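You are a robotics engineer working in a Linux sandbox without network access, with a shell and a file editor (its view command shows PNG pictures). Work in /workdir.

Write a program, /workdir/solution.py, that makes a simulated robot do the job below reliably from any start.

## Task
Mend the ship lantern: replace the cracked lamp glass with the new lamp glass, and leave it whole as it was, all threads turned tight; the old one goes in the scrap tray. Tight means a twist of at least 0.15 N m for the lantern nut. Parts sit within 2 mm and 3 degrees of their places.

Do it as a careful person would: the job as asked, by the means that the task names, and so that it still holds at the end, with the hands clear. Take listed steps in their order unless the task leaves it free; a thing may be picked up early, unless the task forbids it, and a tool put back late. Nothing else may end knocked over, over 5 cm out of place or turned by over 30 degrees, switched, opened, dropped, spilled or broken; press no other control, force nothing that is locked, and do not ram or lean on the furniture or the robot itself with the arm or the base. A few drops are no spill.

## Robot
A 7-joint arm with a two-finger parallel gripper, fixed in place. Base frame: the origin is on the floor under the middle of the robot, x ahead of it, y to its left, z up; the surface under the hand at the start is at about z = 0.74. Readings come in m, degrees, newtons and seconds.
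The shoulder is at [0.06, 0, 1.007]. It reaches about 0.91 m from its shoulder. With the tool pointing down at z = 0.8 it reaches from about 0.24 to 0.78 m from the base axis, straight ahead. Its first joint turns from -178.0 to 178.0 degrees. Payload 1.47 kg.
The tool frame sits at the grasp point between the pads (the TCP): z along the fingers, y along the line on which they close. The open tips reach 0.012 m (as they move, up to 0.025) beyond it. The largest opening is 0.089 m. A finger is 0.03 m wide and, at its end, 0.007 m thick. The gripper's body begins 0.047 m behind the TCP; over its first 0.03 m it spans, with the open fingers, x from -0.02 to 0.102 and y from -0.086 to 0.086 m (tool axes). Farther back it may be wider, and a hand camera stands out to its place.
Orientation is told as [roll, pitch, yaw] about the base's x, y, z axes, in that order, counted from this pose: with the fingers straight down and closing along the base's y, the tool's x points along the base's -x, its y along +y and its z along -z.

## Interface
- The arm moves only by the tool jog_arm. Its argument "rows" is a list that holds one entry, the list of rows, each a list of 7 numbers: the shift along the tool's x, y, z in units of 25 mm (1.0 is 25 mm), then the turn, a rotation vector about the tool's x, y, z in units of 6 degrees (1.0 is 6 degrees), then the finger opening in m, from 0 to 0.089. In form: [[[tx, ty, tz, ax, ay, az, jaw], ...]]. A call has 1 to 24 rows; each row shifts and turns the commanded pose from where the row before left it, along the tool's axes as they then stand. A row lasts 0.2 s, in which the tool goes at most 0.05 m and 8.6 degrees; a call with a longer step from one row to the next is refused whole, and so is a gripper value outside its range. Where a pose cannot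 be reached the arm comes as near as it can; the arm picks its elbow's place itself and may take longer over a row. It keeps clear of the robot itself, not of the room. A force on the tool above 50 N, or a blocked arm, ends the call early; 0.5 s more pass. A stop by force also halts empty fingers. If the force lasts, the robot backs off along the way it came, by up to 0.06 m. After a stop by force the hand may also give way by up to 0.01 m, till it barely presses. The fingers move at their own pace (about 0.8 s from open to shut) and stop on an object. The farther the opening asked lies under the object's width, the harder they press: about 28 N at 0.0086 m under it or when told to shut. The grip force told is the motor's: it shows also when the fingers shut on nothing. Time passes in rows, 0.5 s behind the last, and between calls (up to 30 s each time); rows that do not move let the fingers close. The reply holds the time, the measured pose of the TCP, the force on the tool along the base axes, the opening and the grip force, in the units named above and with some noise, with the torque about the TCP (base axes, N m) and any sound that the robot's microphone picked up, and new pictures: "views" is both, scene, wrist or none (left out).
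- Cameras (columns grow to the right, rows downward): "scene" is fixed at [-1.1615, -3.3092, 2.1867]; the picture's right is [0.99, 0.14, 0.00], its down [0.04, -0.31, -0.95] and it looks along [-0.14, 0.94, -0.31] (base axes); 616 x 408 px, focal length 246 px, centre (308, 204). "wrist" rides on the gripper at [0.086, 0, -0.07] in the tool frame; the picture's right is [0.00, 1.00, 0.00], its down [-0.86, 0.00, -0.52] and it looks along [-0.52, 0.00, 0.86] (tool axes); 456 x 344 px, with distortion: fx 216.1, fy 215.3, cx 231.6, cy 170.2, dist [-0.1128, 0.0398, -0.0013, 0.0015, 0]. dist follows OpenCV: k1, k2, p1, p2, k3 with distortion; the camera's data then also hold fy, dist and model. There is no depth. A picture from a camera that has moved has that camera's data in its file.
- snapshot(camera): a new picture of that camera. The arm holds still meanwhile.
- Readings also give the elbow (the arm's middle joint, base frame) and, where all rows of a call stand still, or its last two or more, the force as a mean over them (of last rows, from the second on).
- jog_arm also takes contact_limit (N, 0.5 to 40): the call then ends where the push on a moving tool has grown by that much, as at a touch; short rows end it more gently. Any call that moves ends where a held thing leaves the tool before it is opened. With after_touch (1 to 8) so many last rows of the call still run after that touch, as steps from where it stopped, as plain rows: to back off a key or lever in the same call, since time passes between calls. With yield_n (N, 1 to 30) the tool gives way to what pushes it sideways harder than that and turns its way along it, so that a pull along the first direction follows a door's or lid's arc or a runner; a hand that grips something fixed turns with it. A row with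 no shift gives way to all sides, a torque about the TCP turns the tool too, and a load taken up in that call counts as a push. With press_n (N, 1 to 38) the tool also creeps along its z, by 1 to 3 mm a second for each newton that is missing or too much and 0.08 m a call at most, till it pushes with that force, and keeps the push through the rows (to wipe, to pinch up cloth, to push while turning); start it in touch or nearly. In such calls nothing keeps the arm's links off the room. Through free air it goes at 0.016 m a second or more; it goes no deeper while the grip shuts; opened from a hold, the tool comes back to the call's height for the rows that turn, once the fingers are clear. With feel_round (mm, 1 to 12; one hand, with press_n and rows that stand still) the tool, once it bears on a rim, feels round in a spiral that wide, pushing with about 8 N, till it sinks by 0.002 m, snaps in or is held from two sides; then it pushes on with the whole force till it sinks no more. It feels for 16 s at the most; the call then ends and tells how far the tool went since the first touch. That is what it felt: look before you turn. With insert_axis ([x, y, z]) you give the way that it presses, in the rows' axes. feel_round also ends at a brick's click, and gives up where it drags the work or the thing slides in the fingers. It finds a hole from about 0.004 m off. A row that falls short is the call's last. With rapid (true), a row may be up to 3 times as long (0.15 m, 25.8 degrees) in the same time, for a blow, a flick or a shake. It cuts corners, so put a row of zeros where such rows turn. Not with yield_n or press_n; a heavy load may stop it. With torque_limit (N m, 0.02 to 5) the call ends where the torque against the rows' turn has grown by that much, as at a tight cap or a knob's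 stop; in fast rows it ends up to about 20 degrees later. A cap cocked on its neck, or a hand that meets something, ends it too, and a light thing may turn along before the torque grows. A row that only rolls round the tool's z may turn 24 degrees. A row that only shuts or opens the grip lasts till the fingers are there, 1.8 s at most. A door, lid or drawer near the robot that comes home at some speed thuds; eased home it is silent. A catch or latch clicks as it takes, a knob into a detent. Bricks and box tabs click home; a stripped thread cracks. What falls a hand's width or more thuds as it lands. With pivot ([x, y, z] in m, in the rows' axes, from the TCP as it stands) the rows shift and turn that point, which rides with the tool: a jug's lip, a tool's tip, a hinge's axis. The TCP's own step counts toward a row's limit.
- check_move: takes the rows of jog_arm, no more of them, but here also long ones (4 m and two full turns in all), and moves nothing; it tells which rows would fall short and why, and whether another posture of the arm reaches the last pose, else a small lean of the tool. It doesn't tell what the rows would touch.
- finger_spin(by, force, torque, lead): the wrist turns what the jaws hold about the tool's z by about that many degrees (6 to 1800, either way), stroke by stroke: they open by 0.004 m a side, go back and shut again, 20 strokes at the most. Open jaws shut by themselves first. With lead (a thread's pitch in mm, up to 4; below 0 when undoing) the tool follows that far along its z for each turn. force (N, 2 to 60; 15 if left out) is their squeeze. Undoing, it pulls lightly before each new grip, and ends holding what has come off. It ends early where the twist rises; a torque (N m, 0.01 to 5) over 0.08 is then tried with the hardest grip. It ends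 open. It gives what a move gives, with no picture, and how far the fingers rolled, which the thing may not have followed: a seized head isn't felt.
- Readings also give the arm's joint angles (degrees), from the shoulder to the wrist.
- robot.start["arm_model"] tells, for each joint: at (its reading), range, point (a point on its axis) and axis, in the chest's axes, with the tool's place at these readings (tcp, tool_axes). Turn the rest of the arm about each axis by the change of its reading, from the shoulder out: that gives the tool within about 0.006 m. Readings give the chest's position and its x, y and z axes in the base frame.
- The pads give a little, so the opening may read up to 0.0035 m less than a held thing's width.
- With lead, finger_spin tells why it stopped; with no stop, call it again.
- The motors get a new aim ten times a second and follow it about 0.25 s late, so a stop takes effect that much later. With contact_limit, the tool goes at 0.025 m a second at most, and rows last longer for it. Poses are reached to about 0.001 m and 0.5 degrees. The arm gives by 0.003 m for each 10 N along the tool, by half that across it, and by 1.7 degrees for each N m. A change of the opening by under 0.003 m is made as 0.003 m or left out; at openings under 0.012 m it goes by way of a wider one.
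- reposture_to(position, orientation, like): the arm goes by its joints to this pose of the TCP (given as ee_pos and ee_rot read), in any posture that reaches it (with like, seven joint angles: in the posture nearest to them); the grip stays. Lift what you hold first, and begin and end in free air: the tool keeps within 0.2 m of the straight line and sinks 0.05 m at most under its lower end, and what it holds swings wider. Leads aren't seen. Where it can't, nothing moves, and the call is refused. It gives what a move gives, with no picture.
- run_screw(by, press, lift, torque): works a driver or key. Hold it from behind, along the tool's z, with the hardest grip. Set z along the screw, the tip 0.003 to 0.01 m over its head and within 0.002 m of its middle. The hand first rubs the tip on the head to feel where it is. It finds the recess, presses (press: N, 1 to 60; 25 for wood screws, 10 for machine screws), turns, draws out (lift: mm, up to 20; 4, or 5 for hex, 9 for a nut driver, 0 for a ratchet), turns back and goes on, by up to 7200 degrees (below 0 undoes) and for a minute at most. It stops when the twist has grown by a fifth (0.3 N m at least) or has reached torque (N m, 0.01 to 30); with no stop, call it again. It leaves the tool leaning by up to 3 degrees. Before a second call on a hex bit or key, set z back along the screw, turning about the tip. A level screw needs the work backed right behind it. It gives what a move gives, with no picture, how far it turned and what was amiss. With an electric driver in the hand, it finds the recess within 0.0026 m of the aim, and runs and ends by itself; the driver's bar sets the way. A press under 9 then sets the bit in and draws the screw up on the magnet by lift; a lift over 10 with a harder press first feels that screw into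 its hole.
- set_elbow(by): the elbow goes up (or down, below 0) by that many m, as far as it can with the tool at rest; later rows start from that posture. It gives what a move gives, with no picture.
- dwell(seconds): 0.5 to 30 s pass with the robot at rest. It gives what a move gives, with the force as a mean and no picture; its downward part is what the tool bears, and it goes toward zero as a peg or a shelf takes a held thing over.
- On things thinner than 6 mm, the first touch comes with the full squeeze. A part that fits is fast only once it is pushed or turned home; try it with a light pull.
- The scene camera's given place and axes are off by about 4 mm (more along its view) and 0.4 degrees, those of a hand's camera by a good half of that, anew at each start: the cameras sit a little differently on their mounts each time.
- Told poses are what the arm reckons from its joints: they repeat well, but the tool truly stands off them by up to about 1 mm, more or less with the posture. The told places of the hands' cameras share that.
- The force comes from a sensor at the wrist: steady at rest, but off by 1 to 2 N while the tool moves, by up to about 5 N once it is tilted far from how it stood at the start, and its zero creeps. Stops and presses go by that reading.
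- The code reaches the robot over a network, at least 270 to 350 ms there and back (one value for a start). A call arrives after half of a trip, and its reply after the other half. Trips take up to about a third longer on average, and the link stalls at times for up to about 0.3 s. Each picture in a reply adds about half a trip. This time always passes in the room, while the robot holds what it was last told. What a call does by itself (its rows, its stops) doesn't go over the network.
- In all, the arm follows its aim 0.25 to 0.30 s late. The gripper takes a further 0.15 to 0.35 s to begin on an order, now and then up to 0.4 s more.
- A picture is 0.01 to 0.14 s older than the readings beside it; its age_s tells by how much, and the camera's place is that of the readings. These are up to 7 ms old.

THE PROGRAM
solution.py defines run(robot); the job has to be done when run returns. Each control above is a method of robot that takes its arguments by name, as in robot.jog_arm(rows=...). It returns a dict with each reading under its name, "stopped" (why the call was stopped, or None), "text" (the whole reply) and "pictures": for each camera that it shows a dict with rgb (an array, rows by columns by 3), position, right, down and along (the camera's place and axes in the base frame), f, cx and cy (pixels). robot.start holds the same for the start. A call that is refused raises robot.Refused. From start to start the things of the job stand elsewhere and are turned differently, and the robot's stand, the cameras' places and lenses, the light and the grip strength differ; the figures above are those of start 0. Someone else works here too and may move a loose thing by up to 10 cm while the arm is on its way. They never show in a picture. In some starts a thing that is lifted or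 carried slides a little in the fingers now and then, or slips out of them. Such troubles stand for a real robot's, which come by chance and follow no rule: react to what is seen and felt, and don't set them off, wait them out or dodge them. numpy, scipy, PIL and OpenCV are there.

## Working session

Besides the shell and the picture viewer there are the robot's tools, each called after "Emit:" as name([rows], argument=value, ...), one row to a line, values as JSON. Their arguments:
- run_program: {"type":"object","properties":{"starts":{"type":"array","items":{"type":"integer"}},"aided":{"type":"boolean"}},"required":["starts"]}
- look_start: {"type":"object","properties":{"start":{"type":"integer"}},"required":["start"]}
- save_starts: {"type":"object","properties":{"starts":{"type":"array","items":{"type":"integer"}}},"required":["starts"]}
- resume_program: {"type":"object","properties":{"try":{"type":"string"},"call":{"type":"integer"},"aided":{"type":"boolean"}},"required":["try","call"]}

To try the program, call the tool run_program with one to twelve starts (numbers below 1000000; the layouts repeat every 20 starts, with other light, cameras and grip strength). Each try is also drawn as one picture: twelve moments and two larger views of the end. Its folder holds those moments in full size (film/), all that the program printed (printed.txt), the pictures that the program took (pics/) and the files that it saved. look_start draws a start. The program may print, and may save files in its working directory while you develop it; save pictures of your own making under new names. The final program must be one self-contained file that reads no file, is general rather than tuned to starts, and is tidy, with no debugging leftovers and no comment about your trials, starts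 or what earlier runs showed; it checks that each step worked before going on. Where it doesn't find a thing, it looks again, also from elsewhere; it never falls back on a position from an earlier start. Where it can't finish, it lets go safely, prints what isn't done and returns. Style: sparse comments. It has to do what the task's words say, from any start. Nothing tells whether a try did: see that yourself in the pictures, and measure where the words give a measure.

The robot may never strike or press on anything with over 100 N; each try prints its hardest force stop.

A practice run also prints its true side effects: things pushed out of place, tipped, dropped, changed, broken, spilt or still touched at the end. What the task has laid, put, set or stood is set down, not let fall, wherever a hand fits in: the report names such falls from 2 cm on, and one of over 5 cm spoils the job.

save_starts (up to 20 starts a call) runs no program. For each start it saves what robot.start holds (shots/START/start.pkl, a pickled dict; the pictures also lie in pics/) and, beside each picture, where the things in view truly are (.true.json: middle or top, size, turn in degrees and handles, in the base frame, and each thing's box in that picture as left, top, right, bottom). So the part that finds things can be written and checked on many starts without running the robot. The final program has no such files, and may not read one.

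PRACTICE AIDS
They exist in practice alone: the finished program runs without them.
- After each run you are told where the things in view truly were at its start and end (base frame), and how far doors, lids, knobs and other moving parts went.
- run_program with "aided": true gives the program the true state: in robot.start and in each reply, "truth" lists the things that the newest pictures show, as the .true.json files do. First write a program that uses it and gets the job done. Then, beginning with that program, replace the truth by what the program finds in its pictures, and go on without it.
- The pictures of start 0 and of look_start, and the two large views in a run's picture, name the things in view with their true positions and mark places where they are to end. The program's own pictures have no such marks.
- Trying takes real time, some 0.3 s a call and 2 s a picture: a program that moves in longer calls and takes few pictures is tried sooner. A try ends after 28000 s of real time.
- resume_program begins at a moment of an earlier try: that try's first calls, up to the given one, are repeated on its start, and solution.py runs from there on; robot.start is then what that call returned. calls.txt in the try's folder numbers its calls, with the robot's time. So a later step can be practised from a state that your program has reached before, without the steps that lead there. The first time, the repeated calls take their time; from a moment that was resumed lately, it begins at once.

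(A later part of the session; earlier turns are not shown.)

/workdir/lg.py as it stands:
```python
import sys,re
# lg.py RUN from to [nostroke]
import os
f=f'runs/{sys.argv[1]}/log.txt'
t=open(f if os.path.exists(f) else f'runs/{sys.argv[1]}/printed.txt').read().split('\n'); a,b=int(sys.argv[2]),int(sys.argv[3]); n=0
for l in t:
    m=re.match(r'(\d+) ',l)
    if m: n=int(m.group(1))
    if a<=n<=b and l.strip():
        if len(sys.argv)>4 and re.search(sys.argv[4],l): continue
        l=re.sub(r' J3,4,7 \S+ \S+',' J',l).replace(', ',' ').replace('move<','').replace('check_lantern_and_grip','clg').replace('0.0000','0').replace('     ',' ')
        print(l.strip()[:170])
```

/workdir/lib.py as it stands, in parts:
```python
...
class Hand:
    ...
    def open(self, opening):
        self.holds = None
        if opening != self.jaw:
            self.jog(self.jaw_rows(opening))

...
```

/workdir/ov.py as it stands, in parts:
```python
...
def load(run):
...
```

Emit:
run_program(starts=[15,16,17,18,19,6,20,22,24,27,31,34], aided=true)

```text
start 15: the program ran to its end; ended at 641 s after 261 calls; force stops 0; side effects: none; picture: runs/016_start15/film.png
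truly, at the start (base frame, m): ship lantern middle [0.445, -0.536, 0.799], turned -160.0 degrees; new lamp glass middle [0.623, -0.298, 0.777], turned 17.0 degrees; lantern hood middle [0.445, -0.536, 0.86], turned -160.0 degrees; lantern nut middle [0.494, -0.517, 0.851], turned -160.0 degrees; lantern nut middle [0.395, -0.554, 0.851], turned -160.0 degrees; cracked lamp glass middle [0.445, -0.536, 0.801], turned -160.0 degrees; scrap tray top [0.306, -0.734, 0.744], turned -131.0 degrees
truly, at the end (base frame, m): ship lantern middle [0.445, -0.536, 0.799], turned -159.0 degrees; new lamp glass middle [0.445, -0.536, 0.801], turned 69.0 degrees; lantern hood middle [0.445, -0.536, 0.86], turned -159.0 degrees; lantern nut middle [0.494, -0.517, 0.851], turned 26.0 degrees; lantern nut middle [0.395, -0.554, 0.851], turned 103.0 degrees; cracked lamp glass middle [0.304, -0.722, 0.781], turned 109.0 degrees; scrap tray top [0.306, -0.734, 0.744], turned -131.0 degrees; scrap tray middle [0.306, -0.734, 0.754], turned -131.0 degrees
JOB DONE at 640.8

start 16: the program ran to its end; ended at 651 s after 269 calls; force stops 0; side effects: none; picture: runs/016_start16/film.png
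truly, at the start (base frame, m): ship lantern middle [0.466, -0.528, 0.799], turned -151.0 degrees; new lamp glass middle [0.618, -0.4, 0.777], turned 67.0 degrees; lantern hood middle [0.466, -0.528, 0.86], turned -151.0 degrees; lantern nut middle [0.513, -0.503, 0.851], turned -151.0 degrees; lantern nut middle [0.42, -0.554, 0.851], turned -151.0 degrees; cracked lamp glass middle [0.466, -0.528, 0.801], turned -151.0 degrees; scrap tray top [0.316, -0.737, 0.744], turned -129.0 degrees
truly, at the end (base frame, m): ship lantern middle [0.466, -0.529, 0.799], turned -150.0 degrees; lantern hood middle [0.465, -0.529, 0.86], turned -150.0 degrees; lantern nut middle [0.512, -0.502, 0.851], turned 42.0 degrees; lantern nut middle [0.42, -0.555, 0.851], turned 110.0 degrees; cracked lamp glass middle [0.313, -0.726, 0.781], turned 109.0 degrees; scrap tray middle [0.316, -0.737, 0.754], turned -129.0 degrees
JOB DONE at 650.6

start 17: the program ran to its end; ended at 390 s after 165 calls; force stops 0; side effects: none; picture: runs/016_start17/film.png
truly, at the start (base frame, m): ship lantern middle [0.48, -0.513, 0.799], turned -140.0 degrees; new lamp glass middle [0.636, -0.294, 0.777], turned 38.0 degrees; lantern hood middle [0.48, -0.513, 0.86], turned -140.0 degrees; lantern nut middle [0.521, -0.478, 0.851], turned -140.0 degrees; cracked lamp glass middle [0.48, -0.513, 0.801], turned -140.0 degrees; scrap tray top [0.249, -0.667, 0.744], turned -172.0 degrees
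truly, at the end (base frame, m): ship lantern middle [0.481, -0.513, 0.799], turned -139.0 degrees; new lamp glass middle [0.481, -0.513, 0.801], turned -64.0 degrees; lantern hood middle [0.434, -0.3, 0.77], turned -141.0 degrees; lantern nut middle [0.404, -0.33, 0.747], turned 141.0 degrees; lantern nut middle [0.319, -0.395, 0.747], turned 101.0 degrees; cracked lamp glass middle [0.244, -0.656, 0.781], turned -78.0 degrees; scrap tray top [0.249, -0.667, 0.744], turned -172.0 degrees
trying again: it slipped out of the fingers
SLIPPED hood

start 18: the program ran to its end; ended at 27 s after 15 calls; force stops 0; side effects: none; picture: runs/016_start18/film.png
truly, at the start (base frame, m): ship lantern middle [0.446, -0.545, 0.799], turned -150.0 degrees; new lamp glass middle [0.683, -0.341, 0.777], turned 50.0 degrees; lantern hood middle [0.446, -0.545, 0.86], turned -150.0 degrees; lantern nut middle [0.492, -0.519, 0.851], turned -150.0 degrees; lantern nut middle [0.4, -0.572, 0.851], turned -150.0 degrees; cracked lamp glass middle [0.446, -0.545, 0.801], turned -150.0 degrees; scrap tray top [0.225, -0.72, 0.744], turned -104.0 degrees
truly, at the end (base frame, m): ship lantern middle [0.446, -0.545, 0.799], turned -150.0 degrees; new lamp glass middle [0.683, -0.341, 0.777], turned 50.0 degrees; lantern hood middle [0.446, -0.545, 0.86], turned -150.0 degrees; lantern nut middle [0.492, -0.519, 0.851], turned -150.0 degrees; lantern nut middle [0.4, -0.572, 0.851], turned -150.0 degrees; cracked lamp glass middle [0.446, -0.545, 0.801], turned -150.0 degrees; scrap tray top [0.225, -0.72, 0.744], turned -104.0 degrees; scrap tray middle [0.225, -0.72, 0.754], turned -104.0 degrees
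trying again: the lantern is not where it was
trying again: the lantern is not where it was
trying again: the lantern is not where it was
not done: the lantern is not where it was

start 19: the program ran to its end; ended at 649 s after 260 calls; force stops 0; side effects: none; picture: runs/016_start19/film.png
truly, at the start (base frame, m): ship lantern middle [0.428, -0.52, 0.799], turned -149.0 degrees; new lamp glass middle [0.596, -0.292, 0.777], turned 30.0 degrees; lantern hood middle [0.428, -0.52, 0.86], turned -149.0 degrees; lantern nut middle [0.473, -0.492, 0.851], turned -149.0 degrees; lantern nut middle [0.383, -0.547, 0.851], turned -149.0 degrees; cracked lamp glass middle [0.428, -0.52, 0.801], turned -149.0 degrees; scrap tray top [0.249, -0.66, 0.744], turned -118.0 degrees; scrap tray middle [0.249, -0.66, 0.754], turned -118.0 degrees
truly, at the end (base frame, m): ship lantern middle [0.429, -0.52, 0.799], turned -148.0 degrees; new lamp glass middle [0.429, -0.519, 0.801], turned 92.0 degrees; lantern hood middle [0.429, -0.519, 0.86], turned -148.0 degrees; lantern nut middle [0.474, -0.492, 0.851], turned 55.0 degrees; lantern nut middle [0.384, -0.548, 0.851], turned 113.0 degrees; cracked lamp glass middle [0.245, -0.646, 0.781], turned 107.0 degrees; scrap tray top [0.249, -0.66, 0.744], turned -118.0 degrees; scrap tray middle [0.249, -0.66, 0.754], turned -118.0 degrees
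JOB DONE at 648.5

start 6: the program ran to its end; ended at 545 s after 232 calls; force stops 0; side effects: none; picture: runs/016_start6/film.png
truly, at the start (base frame, m): ship lantern middle [0.469, -0.531, 0.799], turned -161.0 degrees; new lamp glass middle [0.655, -0.332, 0.777], turned 36.0 degrees; lantern hood middle [0.469, -0.531, 0.86], turned -161.0 degrees; lantern nut middle [0.519, -0.514, 0.851], turned -161.0 degrees; cracked lamp glass middle [0.469, -0.531, 0.801], turned -161.0 degrees; scrap tray top [0.26, -0.625, 0.744], turned -117.0 degrees
truly, at the end (base frame, m): ship lantern middle [0.469, -0.531, 0.799], turned -161.0 degrees; new lamp glass middle [0.469, -0.53, 0.801], turned 91.0 degrees; lantern hood middle [0.469, -0.53, 0.86], turned -161.0 degrees; lantern nut middle [0.394, -0.345, 0.747], turned 87.0 degrees; lantern nut middle [0.419, -0.548, 0.851], turned 91.0 degrees; cracked lamp glass middle [0.258, -0.615, 0.781], turned 108.0 degrees; scrap tray top [0.26, -0.625, 0.744], turned -117.0 degrees; scrap tray middle [0.26, -0.625, 0.754], turned -117.0 degrees
trying again: it slipped out of the fingers
SLIPPED nut

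start 20: the program ran to its end; ended at 644 s after 264 calls; force stops 0; side effects: none; picture: runs/016_start20/film.png
truly, at the start (base frame, m): ship lantern middle [0.413, -0.539, 0.799], turned -143.0 degrees; new lamp glass middle [0.646, -0.327, 0.777], turned 20.0 degrees; lantern hood middle [0.413, -0.539, 0.86], turned -143.0 degrees; lantern nut middle [0.455, -0.508, 0.851], turned -143.0 degrees; lantern nut middle [0.37, -0.571, 0.851], turned -143.0 degrees; cracked lamp glass middle [0.413, -0.539, 0.801], turned -143.0 degrees; scrap tray top [0.238, -0.691, 0.744], turned -141.0 degrees
truly, at the end (base frame, m): ship lantern middle [0.412, -0.54, 0.799], turned -143.0 degrees; new lamp glass middle [0.413, -0.54, 0.801], turned -94.0 degrees; lantern hood middle [0.412, -0.54, 0.86], turned -143.0 degrees; lantern nut middle [0.455, -0.508, 0.851], turned 58.0 degrees; lantern nut middle [0.37, -0.572, 0.851], turned 117.0 degrees; cracked lamp glass middle [0.237, -0.679, 0.781], turned -73.0 degrees; scrap tray top [0.238, -0.691, 0.744], turned -141.0 degrees; scrap tray middle [0.238, -0.691, 0.754], turned -141.0 degrees
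SLID nut call 77 [ 0.3 -0.1 -3.5] 0.0
SLID hood call 98 [ 2.8  0.8 -2.5] 2.5
JOB DONE at 643.9

start 22: the program ran to its end; ended at 685 s after 285 calls; force stops 0; side effects: none; picture: runs/016_start22/film.png
truly, at the start (base frame, m): ship lantern middle [0.411, -0.546, 0.799], turned -130.0 degrees; new lamp glass middle [0.557, -0.338, 0.777], turned 64.0 degrees; lantern hood middle [0.411, -0.546, 0.86], turned -130.0 degrees; lantern nut middle [0.445, -0.505, 0.851], turned -130.0 degrees; lantern nut middle [0.377, -0.586, 0.851], turned -130.0 degrees; cracked lamp glass middle [0.411, -0.546, 0.801], turned -130.0 degrees; scrap tray top [0.314, -0.705, 0.744], turned -151.0 degrees
truly, at the end (base frame, m): ship lantern middle [0.413, -0.545, 0.799], turned -131.0 degrees; new lamp glass middle [0.413, -0.545, 0.801], turned -31.0 degrees; lantern hood middle [0.413, -0.546, 0.86], turned -131.0 degrees; lantern nut middle [0.447, -0.505, 0.851], turned 71.0 degrees; lantern nut middle [0.378, -0.585, 0.851], turned 150.0 degrees; cracked lamp glass middle [0.309, -0.694, 0.781], turned -71.0 degrees; scrap tray top [0.314, -0.705, 0.744], turned -151.0 degrees; scrap tray middle [0.314, -0.705, 0.754], turned -151.0 degrees
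JOB DONE at 684.9

start 24: the program ran to its end; ended at 811 s after 377 calls; force stops 0; side effects: none; picture: runs/016_start24/film.png
truly, at the start (base frame, m): ship lantern middle [0.475, -0.515, 0.799], turned -109.0 degrees; new lamp glass middle [0.657, -0.368, 0.777], turned 59.0 degrees; lantern hood middle [0.475, -0.515, 0.86], turned -109.0 degrees; lantern nut middle [0.493, -0.465, 0.851], turned -109.0 degrees; cracked lamp glass middle [0.475, -0.515, 0.801], turned -109.0 degrees; scrap tray top [0.237, -0.669, 0.744], turned -156.0 degrees
truly, at the end (base frame, m): ship lantern middle [0.475, -0.515, 0.799], turned -110.0 degrees; new lamp glass middle [0.476, -0.515, 0.801], turned -18.0 degrees; lantern hood middle [0.476, -0.515, 0.86], turned -110.0 degrees; lantern nut middle [0.493, -0.465, 0.851], turned 140.0 degrees; lantern nut middle [0.457, -0.565, 0.851], turned -164.0 degrees; cracked lamp glass middle [0.236, -0.657, 0.781], turned -79.0 degrees; scrap tray top [0.237, -0.669, 0.744], turned -156.0 degrees; scrap tray middle [0.237, -0.669, 0.754], turned -156.0 degrees
SLID hood call 208 [-4.   1.4  1.3] 3.0
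trying again: the hood does not go into its place
JOB DONE at 810.6

start 27: the program ran to its end; ended at 648 s after 259 calls; force stops 0; side effects: none; picture: runs/016_start27/film.png
truly, at the start (base frame, m): ship lantern middle [0.473, -0.519, 0.799], turned -159.0 degrees; new lamp glass middle [0.657, -0.325, 0.777], turned 55.0 degrees; lantern hood middle [0.473, -0.519, 0.86], turned -159.0 degrees; lantern nut middle [0.522, -0.499, 0.851], turned -159.0 degrees; lantern nut middle [0.424, -0.538, 0.851], turned -159.0 degrees; cracked lamp glass middle [0.473, -0.519, 0.801], turned -159.0 degrees; scrap tray top [0.31, -0.734, 0.744], turned -154.0 degrees; scrap tray middle [0.31, -0.734, 0.754], turned -154.0 degrees
truly, at the end (base frame, m): ship lantern middle [0.473, -0.518, 0.799], turned -158.0 degrees; new lamp glass middle [0.474, -0.519, 0.801], turned 113.0 degrees; lantern hood middle [0.474, -0.518, 0.86], turned -158.0 degrees; lantern nut middle [0.522, -0.498, 0.851], turned 32.0 degrees; lantern nut middle [0.424, -0.538, 0.851], turned 104.0 degrees; cracked lamp glass middle [0.304, -0.724, 0.781], turned 109.0 degrees; scrap tray top [0.31, -0.734, 0.744], turned -154.0 degrees; scrap tray middle [0.31, -0.734, 0.754], turned -154.0 degrees
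JOB DONE at 647.7

start 31: the program ran to its end; ended at 640 s after 259 calls; force stops 0; side effects: none; picture: runs/016_start31/film.png
truly, at the start (base frame, m): ship lantern middle [0.467, -0.536, 0.799], turned -147.0 degrees; new lamp glass middle [0.628, -0.291, 0.777], turned 33.0 degrees; lantern hood middle [0.467, -0.536, 0.86], turned -147.0 degrees; lantern nut middle [0.511, -0.507, 0.851], turned -147.0 degrees; cracked lamp glass middle [0.467, -0.536, 0.801], turned -147.0 degrees; scrap tray top [0.289, -0.717, 0.744], turned -142.0 degrees
truly, at the end (base frame, m): ship lantern middle [0.467, -0.536, 0.799], turned -147.0 degrees; lantern hood middle [0.467, -0.536, 0.86], turned -147.0 degrees; lantern nut middle [0.512, -0.507, 0.851], turned 59.0 degrees; lantern nut middle [0.423, -0.565, 0.851], turned 115.0 degrees; cracked lamp glass middle [0.287, -0.705, 0.781], turned 108.0 degrees; scrap tray top [0.289, -0.717, 0.744], turned -142.0 degrees; scrap tray middle [0.289, -0.717, 0.754], turned -142.0 degrees
JOB DONE at 639.9

start 34: the program ran to its end; ended at 628 s after 262 calls; force stops 0; side effects: none; picture: runs/016_start34/film.png
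truly, at the start (base frame, m): ship lantern middle [0.431, -0.525, 0.799], turned -138.0 degrees; new lamp glass middle [0.608, -0.365, 0.777], turned 18.0 degrees; lantern hood middle [0.431, -0.525, 0.86], turned -138.0 degrees; lantern nut middle [0.47, -0.49, 0.851], turned -138.0 degrees; cracked lamp glass middle [0.431, -0.525, 0.801], turned -138.0 degrees; scrap tray top [0.25, -0.675, 0.744], turned -159.0 degrees
truly, at the end (base frame, m): ship lantern middle [0.432, -0.525, 0.799], turned -138.0 degrees; new lamp glass middle [0.432, -0.525, 0.801], turned -86.0 degrees; lantern hood middle [0.432, -0.525, 0.86], turned -138.0 degrees; lantern nut middle [0.471, -0.489, 0.851], turned 67.0 degrees; lantern nut middle [0.392, -0.561, 0.851], turned 129.0 degrees; cracked lamp glass middle [0.246, -0.665, 0.781], turned -75.0 degrees; scrap tray top [0.25, -0.675, 0.744], turned -159.0 degrees; scrap tray middle [0.25, -0.675, 0.754], turned -159.0 degrees
JOB DONE at 627.5
```

```bash
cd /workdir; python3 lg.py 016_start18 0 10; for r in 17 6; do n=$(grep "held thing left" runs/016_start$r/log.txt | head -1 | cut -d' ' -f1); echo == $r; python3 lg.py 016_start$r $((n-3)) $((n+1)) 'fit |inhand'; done
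```

```text
TRUE ship lantern[0.446 -0.545 0.799] y-150 t0; new[0.683 -0.341 0.777] y50 t0; hood[0.446 -0.545 0.86] y-150 t0; nut[0.492 -0.519 0.851] y-150 t0; nut[0.4 -0.572 0.851] 
1 2s unwind<survey [0.3836 -0.2415 1.1009] [0.1 0.0 143.1] F[0.0 0.0 0.3] Mz0.00 w0.0889/0 J 3
2 3s open<overview<find [0.3835 -0.2416 1.1008] [0.1 0.0 142.7] F[0.2 -0.1 0.4] Mz0.00 w0.0889/0 J 3
3 6s travel<overview<find [0.3774 -0.4608 1.0702] [0.0 27.1 124.4] F[-0.4 -0.1 0.1] Mz0.01 w0.0889/0 J 2
4 PIC 1 overview<find<survey [0.3777 -0.4606 1.0703] w0.0889 F[-0.2 0.0 0.1]
TRUE scrap tray[0.225 -0.72 0.754] y-104 t0
fit spot<find<survey n1 r66 (0.4472 -0.5451 0.7400 y30.0 t0.0) d(-0.1 0.4 0.0) share 0.74
fit spot<find<survey n1 r89 (0.2251 -0.7224 0.7400 y76.0 t0.0) d(1.1 0.8 0.0) share 0.87
fit spot<find<survey n1 r29 (0.6886 -0.3368 0.7400 y0.0 t0.0) d(-1.4 -0.8 0.0) share 1.00
5 12s travel<calibrate [0.4015 -0.5719 0.9197] [-0.1 0.0 -103.9] F[0.0 -0.1 0.2] Mz0.00 w0.0889/0 J -139
6 PIC 2 calibrate [0.4015 -0.5715 0.9197] w0.0889 F[0.1 -0.1 0.3]
fit measure<calibrate n1 r66 (0.4468 -0.5441 0.7400 y29.7 t0.0) d(-0.4 1.1 0.0) share 0.47
trying again: the lantern is not where it was
7 15s rise<recover<_stop_on_slip [0.4013 -0.5714 0.9588] [-0.2 0.1 -104.1] F[0.0 -0.5 0.0] Mz0.00 w0.0889/0 J -139
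8 17s travel<calibrate [0.4019 -0.5712 0.9183] [-0.2 0.1 -104.1] F[0.3 -0.1 0.3] Mz0.00 w0.0889/0 J -139
9 PIC 3 calibrate [0.4018 -0.5715 0.9188] w0.0889 F[0.0 0.0 0.2]
fit measure<calibrate n1 r66 (0.4471 -0.5441 0.7400 y29.6 t0.0) d(-0.1 1.0 0.0) share 0.48
trying again: the lantern is not where it was
10 20s rise<recover<_stop_on_slip [0.4015 -0.5717 0.9581] [-0.2 0.1 -104.1] F[0.1 -0.2 -0.1] Mz0.00 w0.0889/0 J -139
== 17
156 374s grip<pick_up<fit_hood [0.3963 -0.1824 0.794] [0.0 0.3 131.2] F[0.1 0.2 0.4] Mz-0.01 w0.0317/27 J 29
157 376s rise<lift<pick_up [0.3965 -0.1826 0.8167] [0.0 0.3 131.2] F[-0.2 0.4 -1.9] Mz0.01 w0.0317/27 J 17
158 PIC 36 lift<pick_up<fit_hood [0.3964 -0.1825 0.8164] w0.0317 F[-0.3 0.6 -1.8]
TRUE hood[0.397 -0.183 0.789] y-139 t0
159 380s travel<insert<fit_hood [0.4369 -0.3412 0.8312] [-0.1 0.2 131.2] F[-0.1 0.0 -0.1] Mz0.00 w0.0208/0 J 26 stopped in row 11: the held thing left the tool; the comma
trying again: it slipped out of the fingers
SLIPPED hood
160 PIC 37 _stop_on_slip [0.437 -0.3413 0.8312] w0.0208 F[-0.1 0.4 -0.1]
TRUE hood[0.434 -0.3 0.77] y-141 t10; nut[0.404 -0.33 0.747] y141 t1
== 6
223 529s pick_up<fit_nut [0.3934 -0.3451 0.7911] [-0.1 -0.2 134.2] F[-0.4 0.1 -0.2] Mz0.02 w0.0376/0 J 10
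224 531s feel_down<pick_up<fit_nut [0.3941 -0.3448 0.7694] [-0.1 -0.2 134.2] F[-0.4 0.2 -0.3] Mz0.01 w0.0376/0 J 12
225 533s grip<pick_up<fit_nut [0.3939 -0.3449 0.7691] [-0.1 -0.1 134.2] F[-0.7 0.3 -0.3] Mz0.01 w0.0248/28 J 12
226 535s rise<lift<pick_up [0.3939 -0.3449 0.7854] [-0.1 -0.1 134.2] F[-0.4 0.1 0.1] Mz0.01 w0.0128/0 J 10 stopped in row 5: the held thing left the tool; the commanded p
trying again: it slipped out of the fingers
SLIPPED nut
227 PIC 45 _stop_on_slip [0.3939 -0.3449 0.7854] w0.0128 F[-0.5 0.1 -0.2]
```

```bash
cd /workdir && python3 lg.py 016_start24 158 212 | cut -c1-150
```

```text
158 377s grip<pick_up<fit_hood [0.482 -0.2353 0.7929] [0.1 0.2 160.8] F[0.1 -0.5 0.2] Mz0.00 w0.0315/26 J -17
159 379s rise<lift<pick_up [0.4821 -0.2352 0.8147] [0.1 0.1 160.8] F[-0.1 0.1 -1.9] Mz0.00 w0.0315/26 J -16
160 PIC 35 lift<pick_up<fit_hood [0.482 -0.2353 0.8144] w0.0315 F[-0.1 0.0 -1.5]
TRUE hood[0.482 -0.236 0.788] y-109 t0
fit check_grip<lift<pick_up n1 r62 (0.4816 -0.2356 0.7615 y70.5 t1.0) d(0.2 0.0 0.2) share 0.95
fit check_grip<lift<pick_up n1 r62 (0.4817 -0.2355 0.7613 y70.5 t0.1) d(0.0 0.0 -0.2) share 0.93
inhand [-0.3  0.2 53.1] tilt 0.2
161 385s travel<insert<fit_hood [0.475 -0.5137 0.9253] [0.2 0.6 160.8] F[-0.4 0.4 -1.4] Mz0.01 w0.0315/26 J -39
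162 PIC 36 clg<insert<fit_hood [0.4751 -0.5136 0.9251] w0.0315 F[-0.2 0.5 -1.7]
TRUE hood[0.475 -0.515 0.897] y-113 t2
fit check_grip<clg<insert n1 r62 (0.4745 -0.5155 0.8703 y66.2 t0.6) d(-0.6 -1.5 -1.8) share 0.87
fit check_grip<clg<insert n1 r62 (0.4745 -0.5156 0.8701 y66.2 t0.3) d(0.1 -0.0 -0.1) share 0.84
inhand [-0.4  1.8 55. ] tilt 0.2
fit measure<clg<insert n1 r66 (0.4748 -0.5147 0.7398 y70.9 t0.0) d(-0.1 0.1 0.0) share 0.91
163 387s insert<fit_hood [0.4755 -0.5124 0.9247] [0.2 0.5 165.5] F[0.0 0.2 -1.7] Mz0.01 w0.0315/26 J -44
164 389s insert<fit_hood [0.4753 -0.5121 0.9089] [0.2 0.5 165.4] F[0.3 0.3 -1.2] Mz0.01 w0.0315/26 J -45
165 391s feel_down<insert<fit_hood [0.4756 -0.5127 0.8987] [0.5 0.4 165.3] F[-0.4 -0.7 -1.6] Mz-0.05 w0.0315/27 J -44 TOUCH
166 394s feel_down<insert<fit_hood [0.4755 -0.513 0.8899] [0.2 0.5 165.3] F[0.2 -0.2 -1.5] Mz-0.02 w0.0315/26 J -45 TOUCH
167 395s feel_down<insert<fit_hood [0.4755 -0.5131 0.8898] [0.1 0.6 165.3] F[0.0 -0.7 -0.1] Mz-0.01 w0.0315/26 J -45 TOUCH
168 396s feel_down<insert<fit_hood [0.4755 -0.5131 0.8898] [0.1 0.6 165.3] F[-1.0 -1.2 2.6] Mz0.01 w0.0315/26 J -45
169 397s rise<insert<fit_hood [0.4755 -0.5128 0.89] [0.4 0.5 165.2] F[0.0 -3.0 -1.7] Mz-0.05 w0.0315/26 J -45
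170 398s insert<fit_hood [0.4752 -0.5125 0.8903] [0.5 0.1 165.4] F[0.8 -3.5 -2.7] Mz-0.12 w0.0315/26 J -45
171 400s insert<fit_hood [0.4751 -0.5121 0.9127] [0.2 0.0 165.7] F[-0.1 0.2 -1.6] Mz0.01 w0.0315/26 J -45
172 402s feel_down<insert<fit_hood [0.4759 -0.5122 0.9071] [0.2 0.0 165.7] F[-0.3 0.1 -1.1] Mz0.00 w0.0315/26 J -45 TOUCH
173 405s feel_down<insert<fit_hood [0.4757 -0.5123 0.8933] [0.3 0.0 165.7] F[-0.2 -1.3 -2.1] Mz-0.02 w0.0315/26 J -45 TOUCH
174 407s feel_down<insert<fit_hood [0.4756 -0.5128 0.8902] [0.0 0.0 165.7] F[-0.2 -0.1 -1.6] Mz-0.01 w0.0315/26 J -45 TOUCH
175 408s feel_down<insert<fit_hood [0.4756 -0.5129 0.8901] [-0.1 0.1 165.7] F[-0.2 -0.3 -0.5] Mz-0.02 w0.0315/27 J -45 TOUCH
176 410s feel_down<insert<fit_hood [0.4756 -0.5129 0.8901] [-0.1 0.1 165.7] F[-1.7 -0.9 3.4] Mz0.01 w0.0315/26 J -45
177 410s rise<insert<fit_hood [0.4757 -0.5126 0.8904] [0.2 0.0 165.6] F[-0.8 -1.6 -2.3] Mz-0.03 w0.0315/26 J -45
178 412s insert<fit_hood [0.4755 -0.5123 0.8918] [0.4 0.4 165.6] F[0.0 -3.3 -2.3] Mz-0.07 w0.0315/26 J -45
179 413s insert<fit_hood [0.4755 -0.511 0.9106] [-0.1 0.3 165.7] F[-0.1 0.2 -1.7] Mz0.01 w0.0315/26 J -45
180 415s feel_down<insert<fit_hood [0.4758 -0.5123 0.9067] [0.1 0.4 165.6] F[0.6 -1.4 -1.6] Mz-0.03 w0.0315/26 J -44 TOUCH
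181 416s feel_down<insert<fit_hood [0.4758 -0.5121 0.9052] [0.1 0.4 165.5] F[0.1 -2.0 -1.5] Mz-0.04 w0.0315/26 J -44 TOUCH
182 418s feel_down<insert<fit_hood [0.4754 -0.5122 0.9018] [0.0 0.4 165.6] F[-0.2 -1.4 -1.7] Mz-0.05 w0.0315/26 J -45 TOUCH
183 420s feel_down<insert<fit_hood [0.4759 -0.5121 0.8944] [0.0 0.4 165.6] F[-0.7 -1.1 -2.0] Mz0.00 w0.0312/26 J -45 TOUCH
184 422s feel_down<insert<fit_hood [0.4757 -0.5124 0.8905] [-0.3 0.5 165.7] F[-1.7 -0.2 3.1] Mz0.03 w0.0315/26 J -45
185 423s rise<insert<fit_hood [0.4753 -0.5119 0.8909] [0.1 0.4 165.7] F[0.9 -3.4 -2.5] Mz0.04 w0.0312/26 J -45
186 424s insert<fit_hood [0.4761 -0.5115 0.9275] [-0.3 -0.1 165.7] F[0.1 0.3 -2.1] Mz0.00 w0.0312/26 J -44
187 PIC 37 clg<insert<fit_hood [0.4762 -0.5117 0.9277] w0.0312 F[-0.1 -0.4 -2.0]
TRUE new[0.476 -0.514 0.801] y-17 t0; hood[0.476 -0.513 0.9] y-109 t3
fit check_grip<clg<insert n1 r62 (0.4754 -0.5150 0.8730 y68.9 t1.4) d(-0.1 -1.8 0.3) share 0.83
fit check_grip<clg<insert n1 r62 (0.4755 -0.5151 0.8731 y68.9 t0.4) d(0.2 -0.1 0.0) share 0.81
inhand [ 0.2  3.7 54.6] tilt 0.2
fit measure<clg<insert n1 r66 (0.4752 -0.5149 0.7398 y71.0 t0.0) d(0.4 -0.2 0.0) share 0.91
188 428s insert<fit_hood [0.4752 -0.511 0.9278] [-0.2 0.0 167.7] F[-0.1 -0.3 -1.7] Mz0.01 w0.0312/26 J -46
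189 430s insert<fit_hood [0.4749 -0.5106 0.9099] [-0.2 0.0 167.7] F[0.2 0.0 -1.9] Mz0.01 w0.0312/26 J -46
190 431s feel_down<insert<fit_hood [0.4753 -0.5108 0.9094] [-0.3 0.0 167.7] F[0.2 0.3 -1.7] Mz0.01 w0.0312/26 J -46 TOUCH
191 432s feel_down<insert<fit_hood [0.4752 -0.5108 0.9094] [-0.3 0.0 167.7] F[0.1 0.0 -1.2] Mz0.01 w0.0315/26 J -46 TOUCH
192 433s rise<insert<fit_hood [0.4748 -0.5108 0.9136] [-0.2 0.0 167.7] F[0.6 0.1 -1.6] Mz0.01 w0.0312/26 J -46
193 434s insert<fit_hood [0.4766 -0.5119 0.9144] [-0.2 0.0 167.7] F[0.5 0.1 -1.7] Mz0.01 w0.0312/26 J -46
194 436s insert<fit_hood [0.4771 -0.5114 0.9093] [-0.2 0.0 167.7] F[0.3 0.2 -2.4] Mz0.00 w0.0312/27 J -46
195 437s feel_down<insert<fit_hood [0.4771 -0.5117 0.9077] [-0.2 0.0 167.7] F[0.2 -0.2 -1.4] Mz0.01 w0.0312/26 J -46 TOUCH
196 438s feel_down<insert<fit_hood [0.4765 -0.5122 0.9066] [-0.1 0.2 167.6] F[0.2 -1.5 -2.2] Mz-0.02 w0.0312/26 J -46 TOUCH
197 440s feel_down<insert<fit_hood [0.4768 -0.5123 0.9044] [-0.1 0.2 167.6] F[-0.1 -0.8 -2.1] Mz0.01 w0.0312/27 J -46 TOUCH
198 442s feel_down<insert<fit_hood [0.4767 -0.5121 0.9039] [0.1 0.3 167.5] F[0.1 -1.0 -2.0] Mz-0.01 w0.0312/26 J -46 TOUCH
199 444s feel_down<insert<fit_hood [0.4776 -0.5102 0.8976] [0.1 0.3 167.6] F[0.4 1.1 -1.4] Mz-0.03 w0.0312/25 J -46 TOUCH
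200 446s feel_down<insert<fit_hood [0.4781 -0.5107 0.8974] [-0.2 0.4 167.3] F[0.7 2.9 -0.7] Mz-0.06 w0.0312/25 J -46 TOUCH
201 447s rise<insert<fit_hood [0.4779 -0.5111 0.9021] [-0.5 0.1 167.7] F[0.7 2.5 -1.8] Mz-0.01 w0.0312/25 J -46
202 448s insert<fit_hood [0.478 -0.5112 0.9021] [-0.5 0.1 167.8] F[1.5 3.1 -2.0] Mz-0.02 w0.0312/25 J -46
203 449s insert<fit_hood [0.4778 -0.511 0.9087] [-0.5 0.2 167.7] F[2.6 2.3 -1.7] Mz-0.08 w0.0312/26 J -46
204 450s feel_down<insert<fit_hood [0.4777 -0.5113 0.9082] [-0.7 0.2 167.7] F[0.8 2.8 -1.5] Mz0.02 w0.0312/26 J -46 TOUCH
205 452s feel_down<insert<fit_hood [0.4775 -0.5114 0.9078] [-0.8 0.2 167.7] F[0.6 3.3 -0.4] Mz0.02 w0.0312/26 J -46 TOUCH
206 453s rise<insert<fit_hood [0.4755 -0.5131 0.9124] [-0.4 0.0 167.6] F[-0.4 -0.3 -0.7] Mz0.00 w0.0312/26 J -46
207 454s insert<fit_hood [0.4763 -0.5122 0.9255] [-0.5 0.0 167.7] F[0.5 0.1 -1.7] Mz0.01 w0.0312/25 J -46
208 PIC 38 clg<insert<fit_hood [0.4765 -0.5121 0.9256] w0.0312 F[0.4 -0.2 -1.6]
TRUE new[0.475 -0.514 0.801] y-17 t0; hood[0.476 -0.515 0.899] y-108 t7
fit check_grip<clg<insert n1 r62 (0.4720 -0.5168 0.8687 y67.3 t0.6) d(-4.1 -1.5 -2.3) share 0.55
inhand [-1.6  7.5 53.4] tilt 3.1
SLID hood call 208 [-4.   1.4  1.3] 3.0
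fit measure<clg<insert n1 r66 (0.4752 -0.5145 0.7398 y71.2 t0.0) d(0.0 0.4 0.0) share 0.90
209 457s insert<fit_hood [0.4754 -0.5083 0.9258] [-1.0 3.0 170.7] F[0.3 0.1 -1.4] Mz0.01 w0.0312/25 J -50
210 458s insert<fit_hood [0.4753 -0.5086 0.91] [-1.3 3.2 170.7] F[0.2 0.1 2.4] Mz0.01 w0.0312/26 J -51
211 460s feel_down<insert<fit_hood [0.4748 -0.5081 0.9096] [-1.1 3.1 170.8] F[0.1 0.0 -0.8] Mz-0.01 w0.0312/25 J -50 TOUCH
212 461s feel_down<insert<fit_hood [0.4745 -0.5088 0.9096] [-1.1 3.1 170.7] F[0.0 -0.4 0.2] Mz-0.01 w0.0312/25 J -50 TOUCH
```

```bash
cd /workdir && python3 ov.py 016_start18 1,2 2 60,40,460,380; cp my/a.png my/b.png; python3 ov.py 016_start24 36,37,38 3 110,100,410,340; python3 - <<'E'
import cv2,numpy as np
a=cv2.imread('/workdir/my/b.png'); b=cv2.imread('/workdir/my/a.png'); w=min(a.shape[1],b.shape[1])
cv2.imwrite('/workdir/my/a.png',np.vstack([a[:,:w],b[:,:w]]))
E
```

```text
(no output)
```

View /workdir/my/a.png

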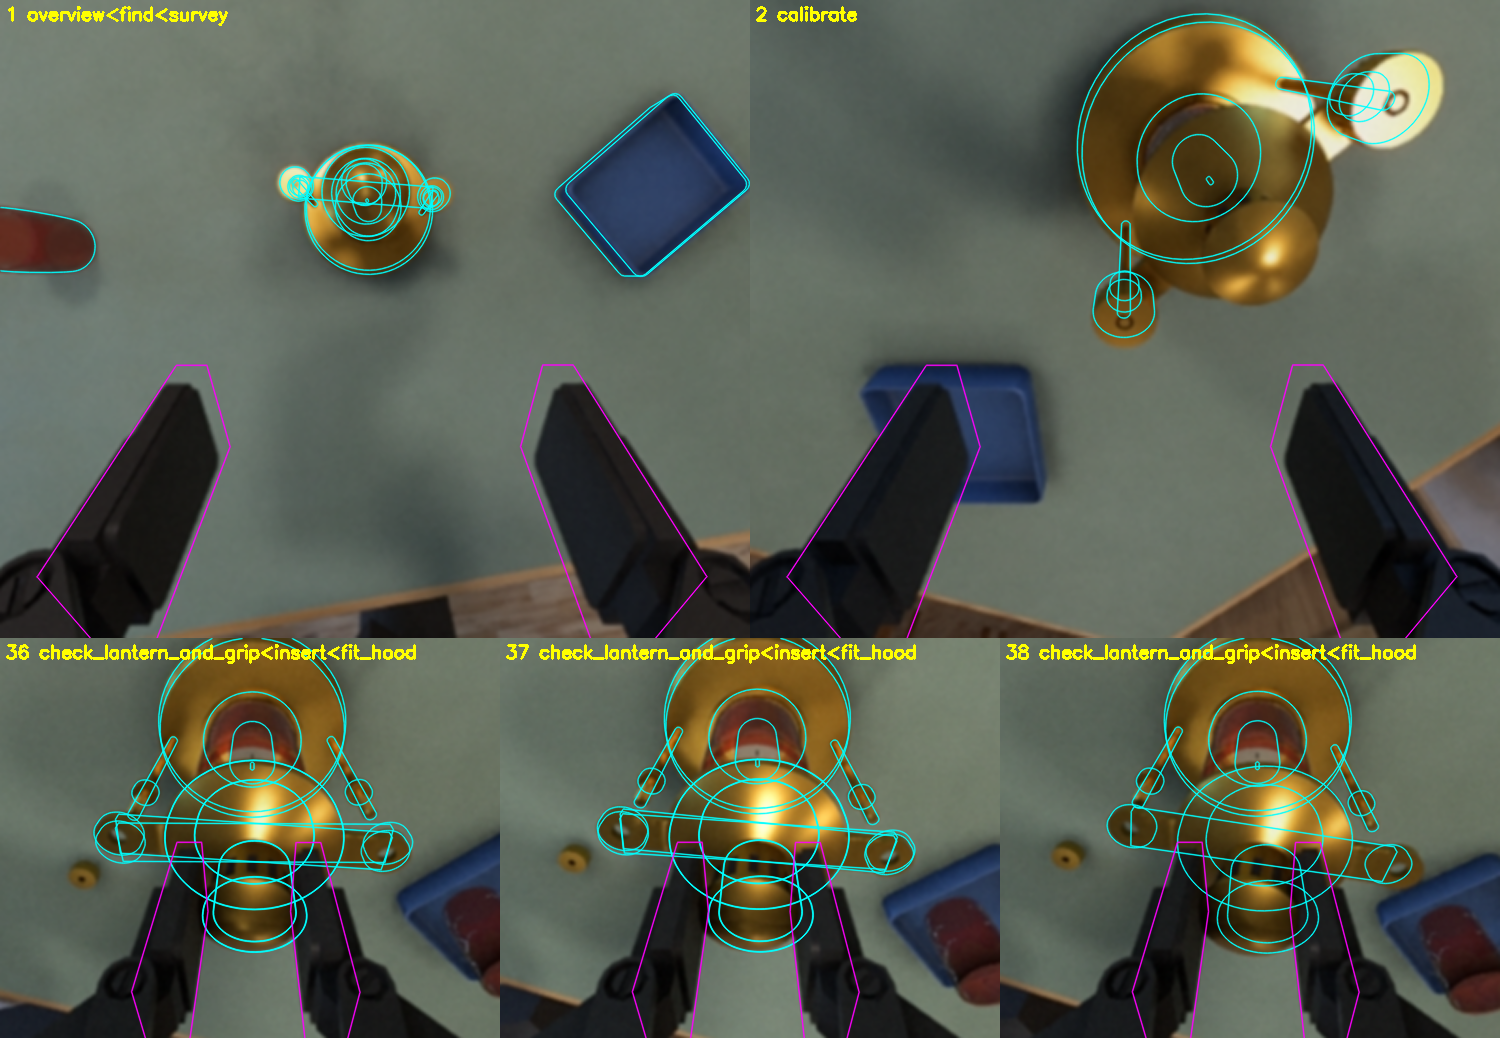

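```bash
cd /workdir && grep -l "spot<pick_up\|find<pick_up\|find<sight" runs/01[456]*/log.txt; for d in runs/01[56]*; do echo $d $(grep "fit calibrate" $d/log.txt | tail -1 | sed 's/.*(0\.[0-9]* -0\.[0-9]* //'); done; python3 - <<'E'
import pickle,glob,numpy as np
for d in sorted(glob.glob('/workdir/runs/01[456]_*')):
    L=pickle.load(open(d+'/log.pkl','rb')); first={}
    for l in L:
        for t in l.get('truth') or []:
            if t['name'] in ('new lamp glass','scrap tray','ship lantern'):
                c=np.array(t.get('centre') or t.get('top'))[:2]
                if t['name'] not in first: first[t['name']]=c
                elif np.linalg.norm(c-first[t['name']])>0.006 and l['w']>0.06 and not(t['name'].startswith('new') and np.linalg.norm(c-first['ship lantern'])<0.01):
                    print(d[-12:],t['name'],first[t['name']],c,l['tag']); first[t['name']]=c
E
```

```text
runs/015_start1/log.txt
runs/015_start5/log.txt
runs/015_start8/log.txt
runs/015_start9/log.txt
runs/016_start17/log.txt
runs/016_start27/log.txt
runs/015_start1 0.7406 y28.6 t0.0) d(-0.0 -0.0 0.0) share 0.89 [-0.01 0.44 -2.16 -0.12 -0.01 -0.02]
runs/015_start10 0.7404 y36.5 t0.0) d(-0.0 0.0 0.0) share 0.88 [ 1.62 1.05 0.46 0.07 -0.13 -0.14]
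runs/015_start11 0.0) share 0.90 [1.11 0.79 1.41 0.01 0.15 0.06]
runs/015_start12 0.7405 y53.4 t0.0) d(-0.0 0.0 0.0) share 0.87 [-2.31 -0.11 5.1 -0.29 -0.01 0.04]
runs/015_start13 0.0) share 0.86 [2.84 1.45 0.56 0.23 0.08 0.01]
runs/015_start14 0.0) share 0.85 [ 0.02 0.71 1.94 -0.06 0.13 0.08]
runs/015_start3 0.7400 y67.1 t0.0) d(-0.0 0.0 0.0) share 0.87 [-1.25 0.25 3.39 -0.24 0.09 0.08]
runs/015_start5 0.7400 y20.9 t0.0) d(0.0 0.0 0.0) share 0.87 [ 2.67 0.49 2.22 -0.01 0.14 0.04]
runs/015_start6 0.0) share 0.87 [ 2.6 1.86 0.36 -0.06 0.26 0.12]
runs/015_start7 0.7402 y21.0 t0.0) d(-0.0 0.0 0.0) share 0.88 [ 0.66 -2.86 -5.98 0.03 -0.04 -0.06]
runs/015_start8 0.0) share 0.83 [ 1.93 -1.56 -0.4 0.17 -0.05 -0.05]
runs/015_start9 0.7407 y12.7 t0.0) d(0.0 0.0 0.0) share 0.86 [-1.24 -0.94 -1.02 0.07 0.09 0.07]
runs/016_start15 0.7403 y20.2 t0.0) d(-0.0 -0.0 0.0) share 0.89 [-0.64 1.62 -2.16 -0.13 0.16 0.11]
runs/016_start16 0.7402 y28.8 t0.0) d(-0.0 0.0 0.0) share 0.89 [-1.95 -0.81 0.13 0.11 0.1 0.07]
runs/016_start17 0.0) share 0.89 [ 1.47 1.67 1.3 -0.18 -0.03 -0.07]
runs/016_start18
runs/016_start19 0.7397 y31.3 t0.0) d(0.0 0.0 0.0) share 0.89 [ 2.11 -0.09 0.01 -0.2 -0.04 -0.07]
runs/016_start20 0.7404 y36.1 t0.0) d(-0.0 0.0 0.0) share 0.87 [ 0.54 1.64 -0.17 -0.03 -0.05 -0.02]
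runs/016_start22 0.7399 y50.1 t0.0) d(0.0 0.0 0.0) share 0.86 [ 0.13 -2.16 -0.85 0.03 -0.08 -0.04]
runs/016_start24 0.7398 y70.6 t0.0) d(0.0 0.0 0.0) share 0.85 [ 2.25 -2.43 0.03 -0.05 -0.11 -0.08]
runs/016_start27 0.7394 y21.0 t0.0) d(-0.0 -0.0 0.0) share 0.88 [-1.01 -0.79 -0.89 -0.13 -0.09 -0.04]
runs/016_start31 0.0) share 0.88 [ 1.58 0.83 3.24 0.13 -0.09 -0.07]
runs/016_start34 0.7398 y42.1 t0.0) d(-0.0 -0.0 0.0) share 0.87 [-0.41 2.3 2.94 -0.15 -0.06 -0.05]
runs/016_start6 0.0) share 0.85 [ 2.53 1.93 0.55 -0.06 0.25 0.12]
/015_start11 new lamp glass [ 0.628 -0.291] [ 0.338 -0.426] overview<_stop_on_slip
/015_start14 new lamp glass [ 0.608 -0.365] [ 0.626 -0.413] overview<_stop_on_slip
s/015_start5 new lamp glass [ 0.602 -0.319] [ 0.612 -0.26 ] pick_up<fit_new_glass
s/015_start6 new lamp glass [ 0.655 -0.332] [ 0.254 -0.321] park<recover<_stop_on_slip
/016_start17 new lamp glass [ 0.636 -0.294] [ 0.596 -0.381] pick_up<fit_new_glass
```

```bash
cd /workdir && for d in 015_start1 015_start8 015_start9 016_start27 016_start17; do echo == $d; grep -B3 -A1 "spot<pick_up\|find<pick_up" runs/$d/log.txt | cut -c1-150 | head -12; done
```

```text
== 015_start1
     fit measure<pick_up<fit_nut n1 r12 (0.3848 -0.3274 0.7406 y134.6 t0.0) d(0.4 0.9 0.0) share 0.04 
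233 556s open<overview<find [0.3822, -0.3284, 0.7995] [0.2, 0.0, 135.1] F[1.0, 0.6, 0.3] Mz0.00 w0.0887/0 J3,4,7 -114 128 30  
234 559s travel<overview<find [0.453, -0.3978, 1.0714] [0.1, 27.0, 135.1] F[1.0, -0.5, -1.3] Mz-0.03 w0.0887/0 J3,4,7 -76 113 22  
235 PIC 46 overview<find<pick_up [0.453, -0.3977, 1.0706] w0.0887 F[0.9, -0.3, -1.4] 
     TRUE nut[0.37, -0.244, 0.747] y117 t0
     fit spot<find<pick_up n1 r12 (0.3708 -0.2449 0.7406 y134.6 t0.0) d(0.6 -1.8 0.0) share 0.95 
236 562s open<pick_up<fit_nut [0.453, -0.3977, 1.0706] [0.1, 27.0, 135.1] F[0.9, -0.3, -1.3] Mz-0.03 w0.0380/0 J3,4,7 -76 113 22  
== 015_start8
153 PIC 34 pick_up<fit_hood [0.383, -0.1987, 0.8329] w0.0520 F[-0.1, 0.7, 0.7] 
     TRUE hood[0.476, -0.188, 0.767] y-131 t0
     fit measure<pick_up<fit_hood n1 r62 (0.3838 -0.1991 0.7388 y46.6 t0.0) d(0.0 0.0 0.0) share 0.00 
     fit spot<pick_up<fit_hood n1 r62 (0.4750 -0.1864 0.7388 y48.7 t0.0) d(0.5 1.2 0.0) share 0.91 
154 387s travel<pick_up<fit_hood [0.4745, -0.1854, 0.8323] [0.1, -0.2, 139.1] F[0.0, 0.3, 1.1] Mz0.01 w0.0520/0 J3,4,7 -119 130 34  
== 015_start9
225 PIC 44 pick_up<fit_nut [0.3741, -0.374, 0.8004] w0.0380 F[1.1, -0.1, -0.6] 
     TRUE nut[0.297, -0.315, 0.747] y80 t0
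     fit measure<pick_up<fit_nut n1 r12 (0.3728 -0.3722 0.7407 y130.1 t0.0) d(-2.4 2.0 0.0) share 0.04 
     fit spot<pick_up<fit_nut n1 r12 (0.2983 -0.3158 0.7407 y130.1 t0.0) d(1.0 -0.1 0.0) share 0.93 
226 539s travel<pick_up<fit_nut [0.2971, -0.3154, 0.8001] [0.0, -0.1, 127.5] F[0.7, -0.2, -0.2] Mz0.01 w0.0380/0 J3,4,7 34 144 3  
== 016_start27
151 PIC 34 pick_up<fit_hood [0.2345, -0.503, 0.8334] w0.0519 F[0.5, -0.1, 0.3] 
     TRUE hood[0.157, -0.451, 0.767] y-155 t0
     fit measure<pick_up<fit_hood n1 r62 (0.2343 -0.5022 0.7394 y21.3 t0.0) d(0.0 0.0 0.0) share 0.00 
     fit spot<pick_up<fit_hood n1 r62 (0.1573 -0.4505 0.7394 y24.9 t0.0) d(-0.6 1.1 0.0) share 0.75 
152 374s travel<pick_up<fit_hood [0.1572, -0.4511, 0.8327] [0.0, 0.1, 115.0] F[0.1, 0.0, 0.2] Mz0.00 w0.0519/0 J3,4,7 -2 129 -13  
== 016_start17
131 PIC 29 pick_up<fit_new_glass [0.6357, -0.2941, 0.8521] w0.0760 F[-0.1, 0.5, -0.2] 
     TRUE new[0.596, -0.381, 0.777] y37 t0
     fit measure<pick_up<fit_new_glass n1 r29 (0.6361 -0.2952 0.7400 y0.0 t0.0) d(0.0 0.0 0.0) share 0.00 
     fit spot<pick_up<fit_new_glass n1 r29 (0.5957 -0.3814 0.7400 y0.0 t0.0) d(1.0 0.2 0.0) share 0.91 
132 327s travel<pick_up<fit_new_glass [0.5952, -0.3807, 0.8511] [-0.2, 0.0, 144.8] F[-0.4, 0.5, 0.2] Mz0.00 w0.0760/0 J3,4,7 -125 70 21  
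```

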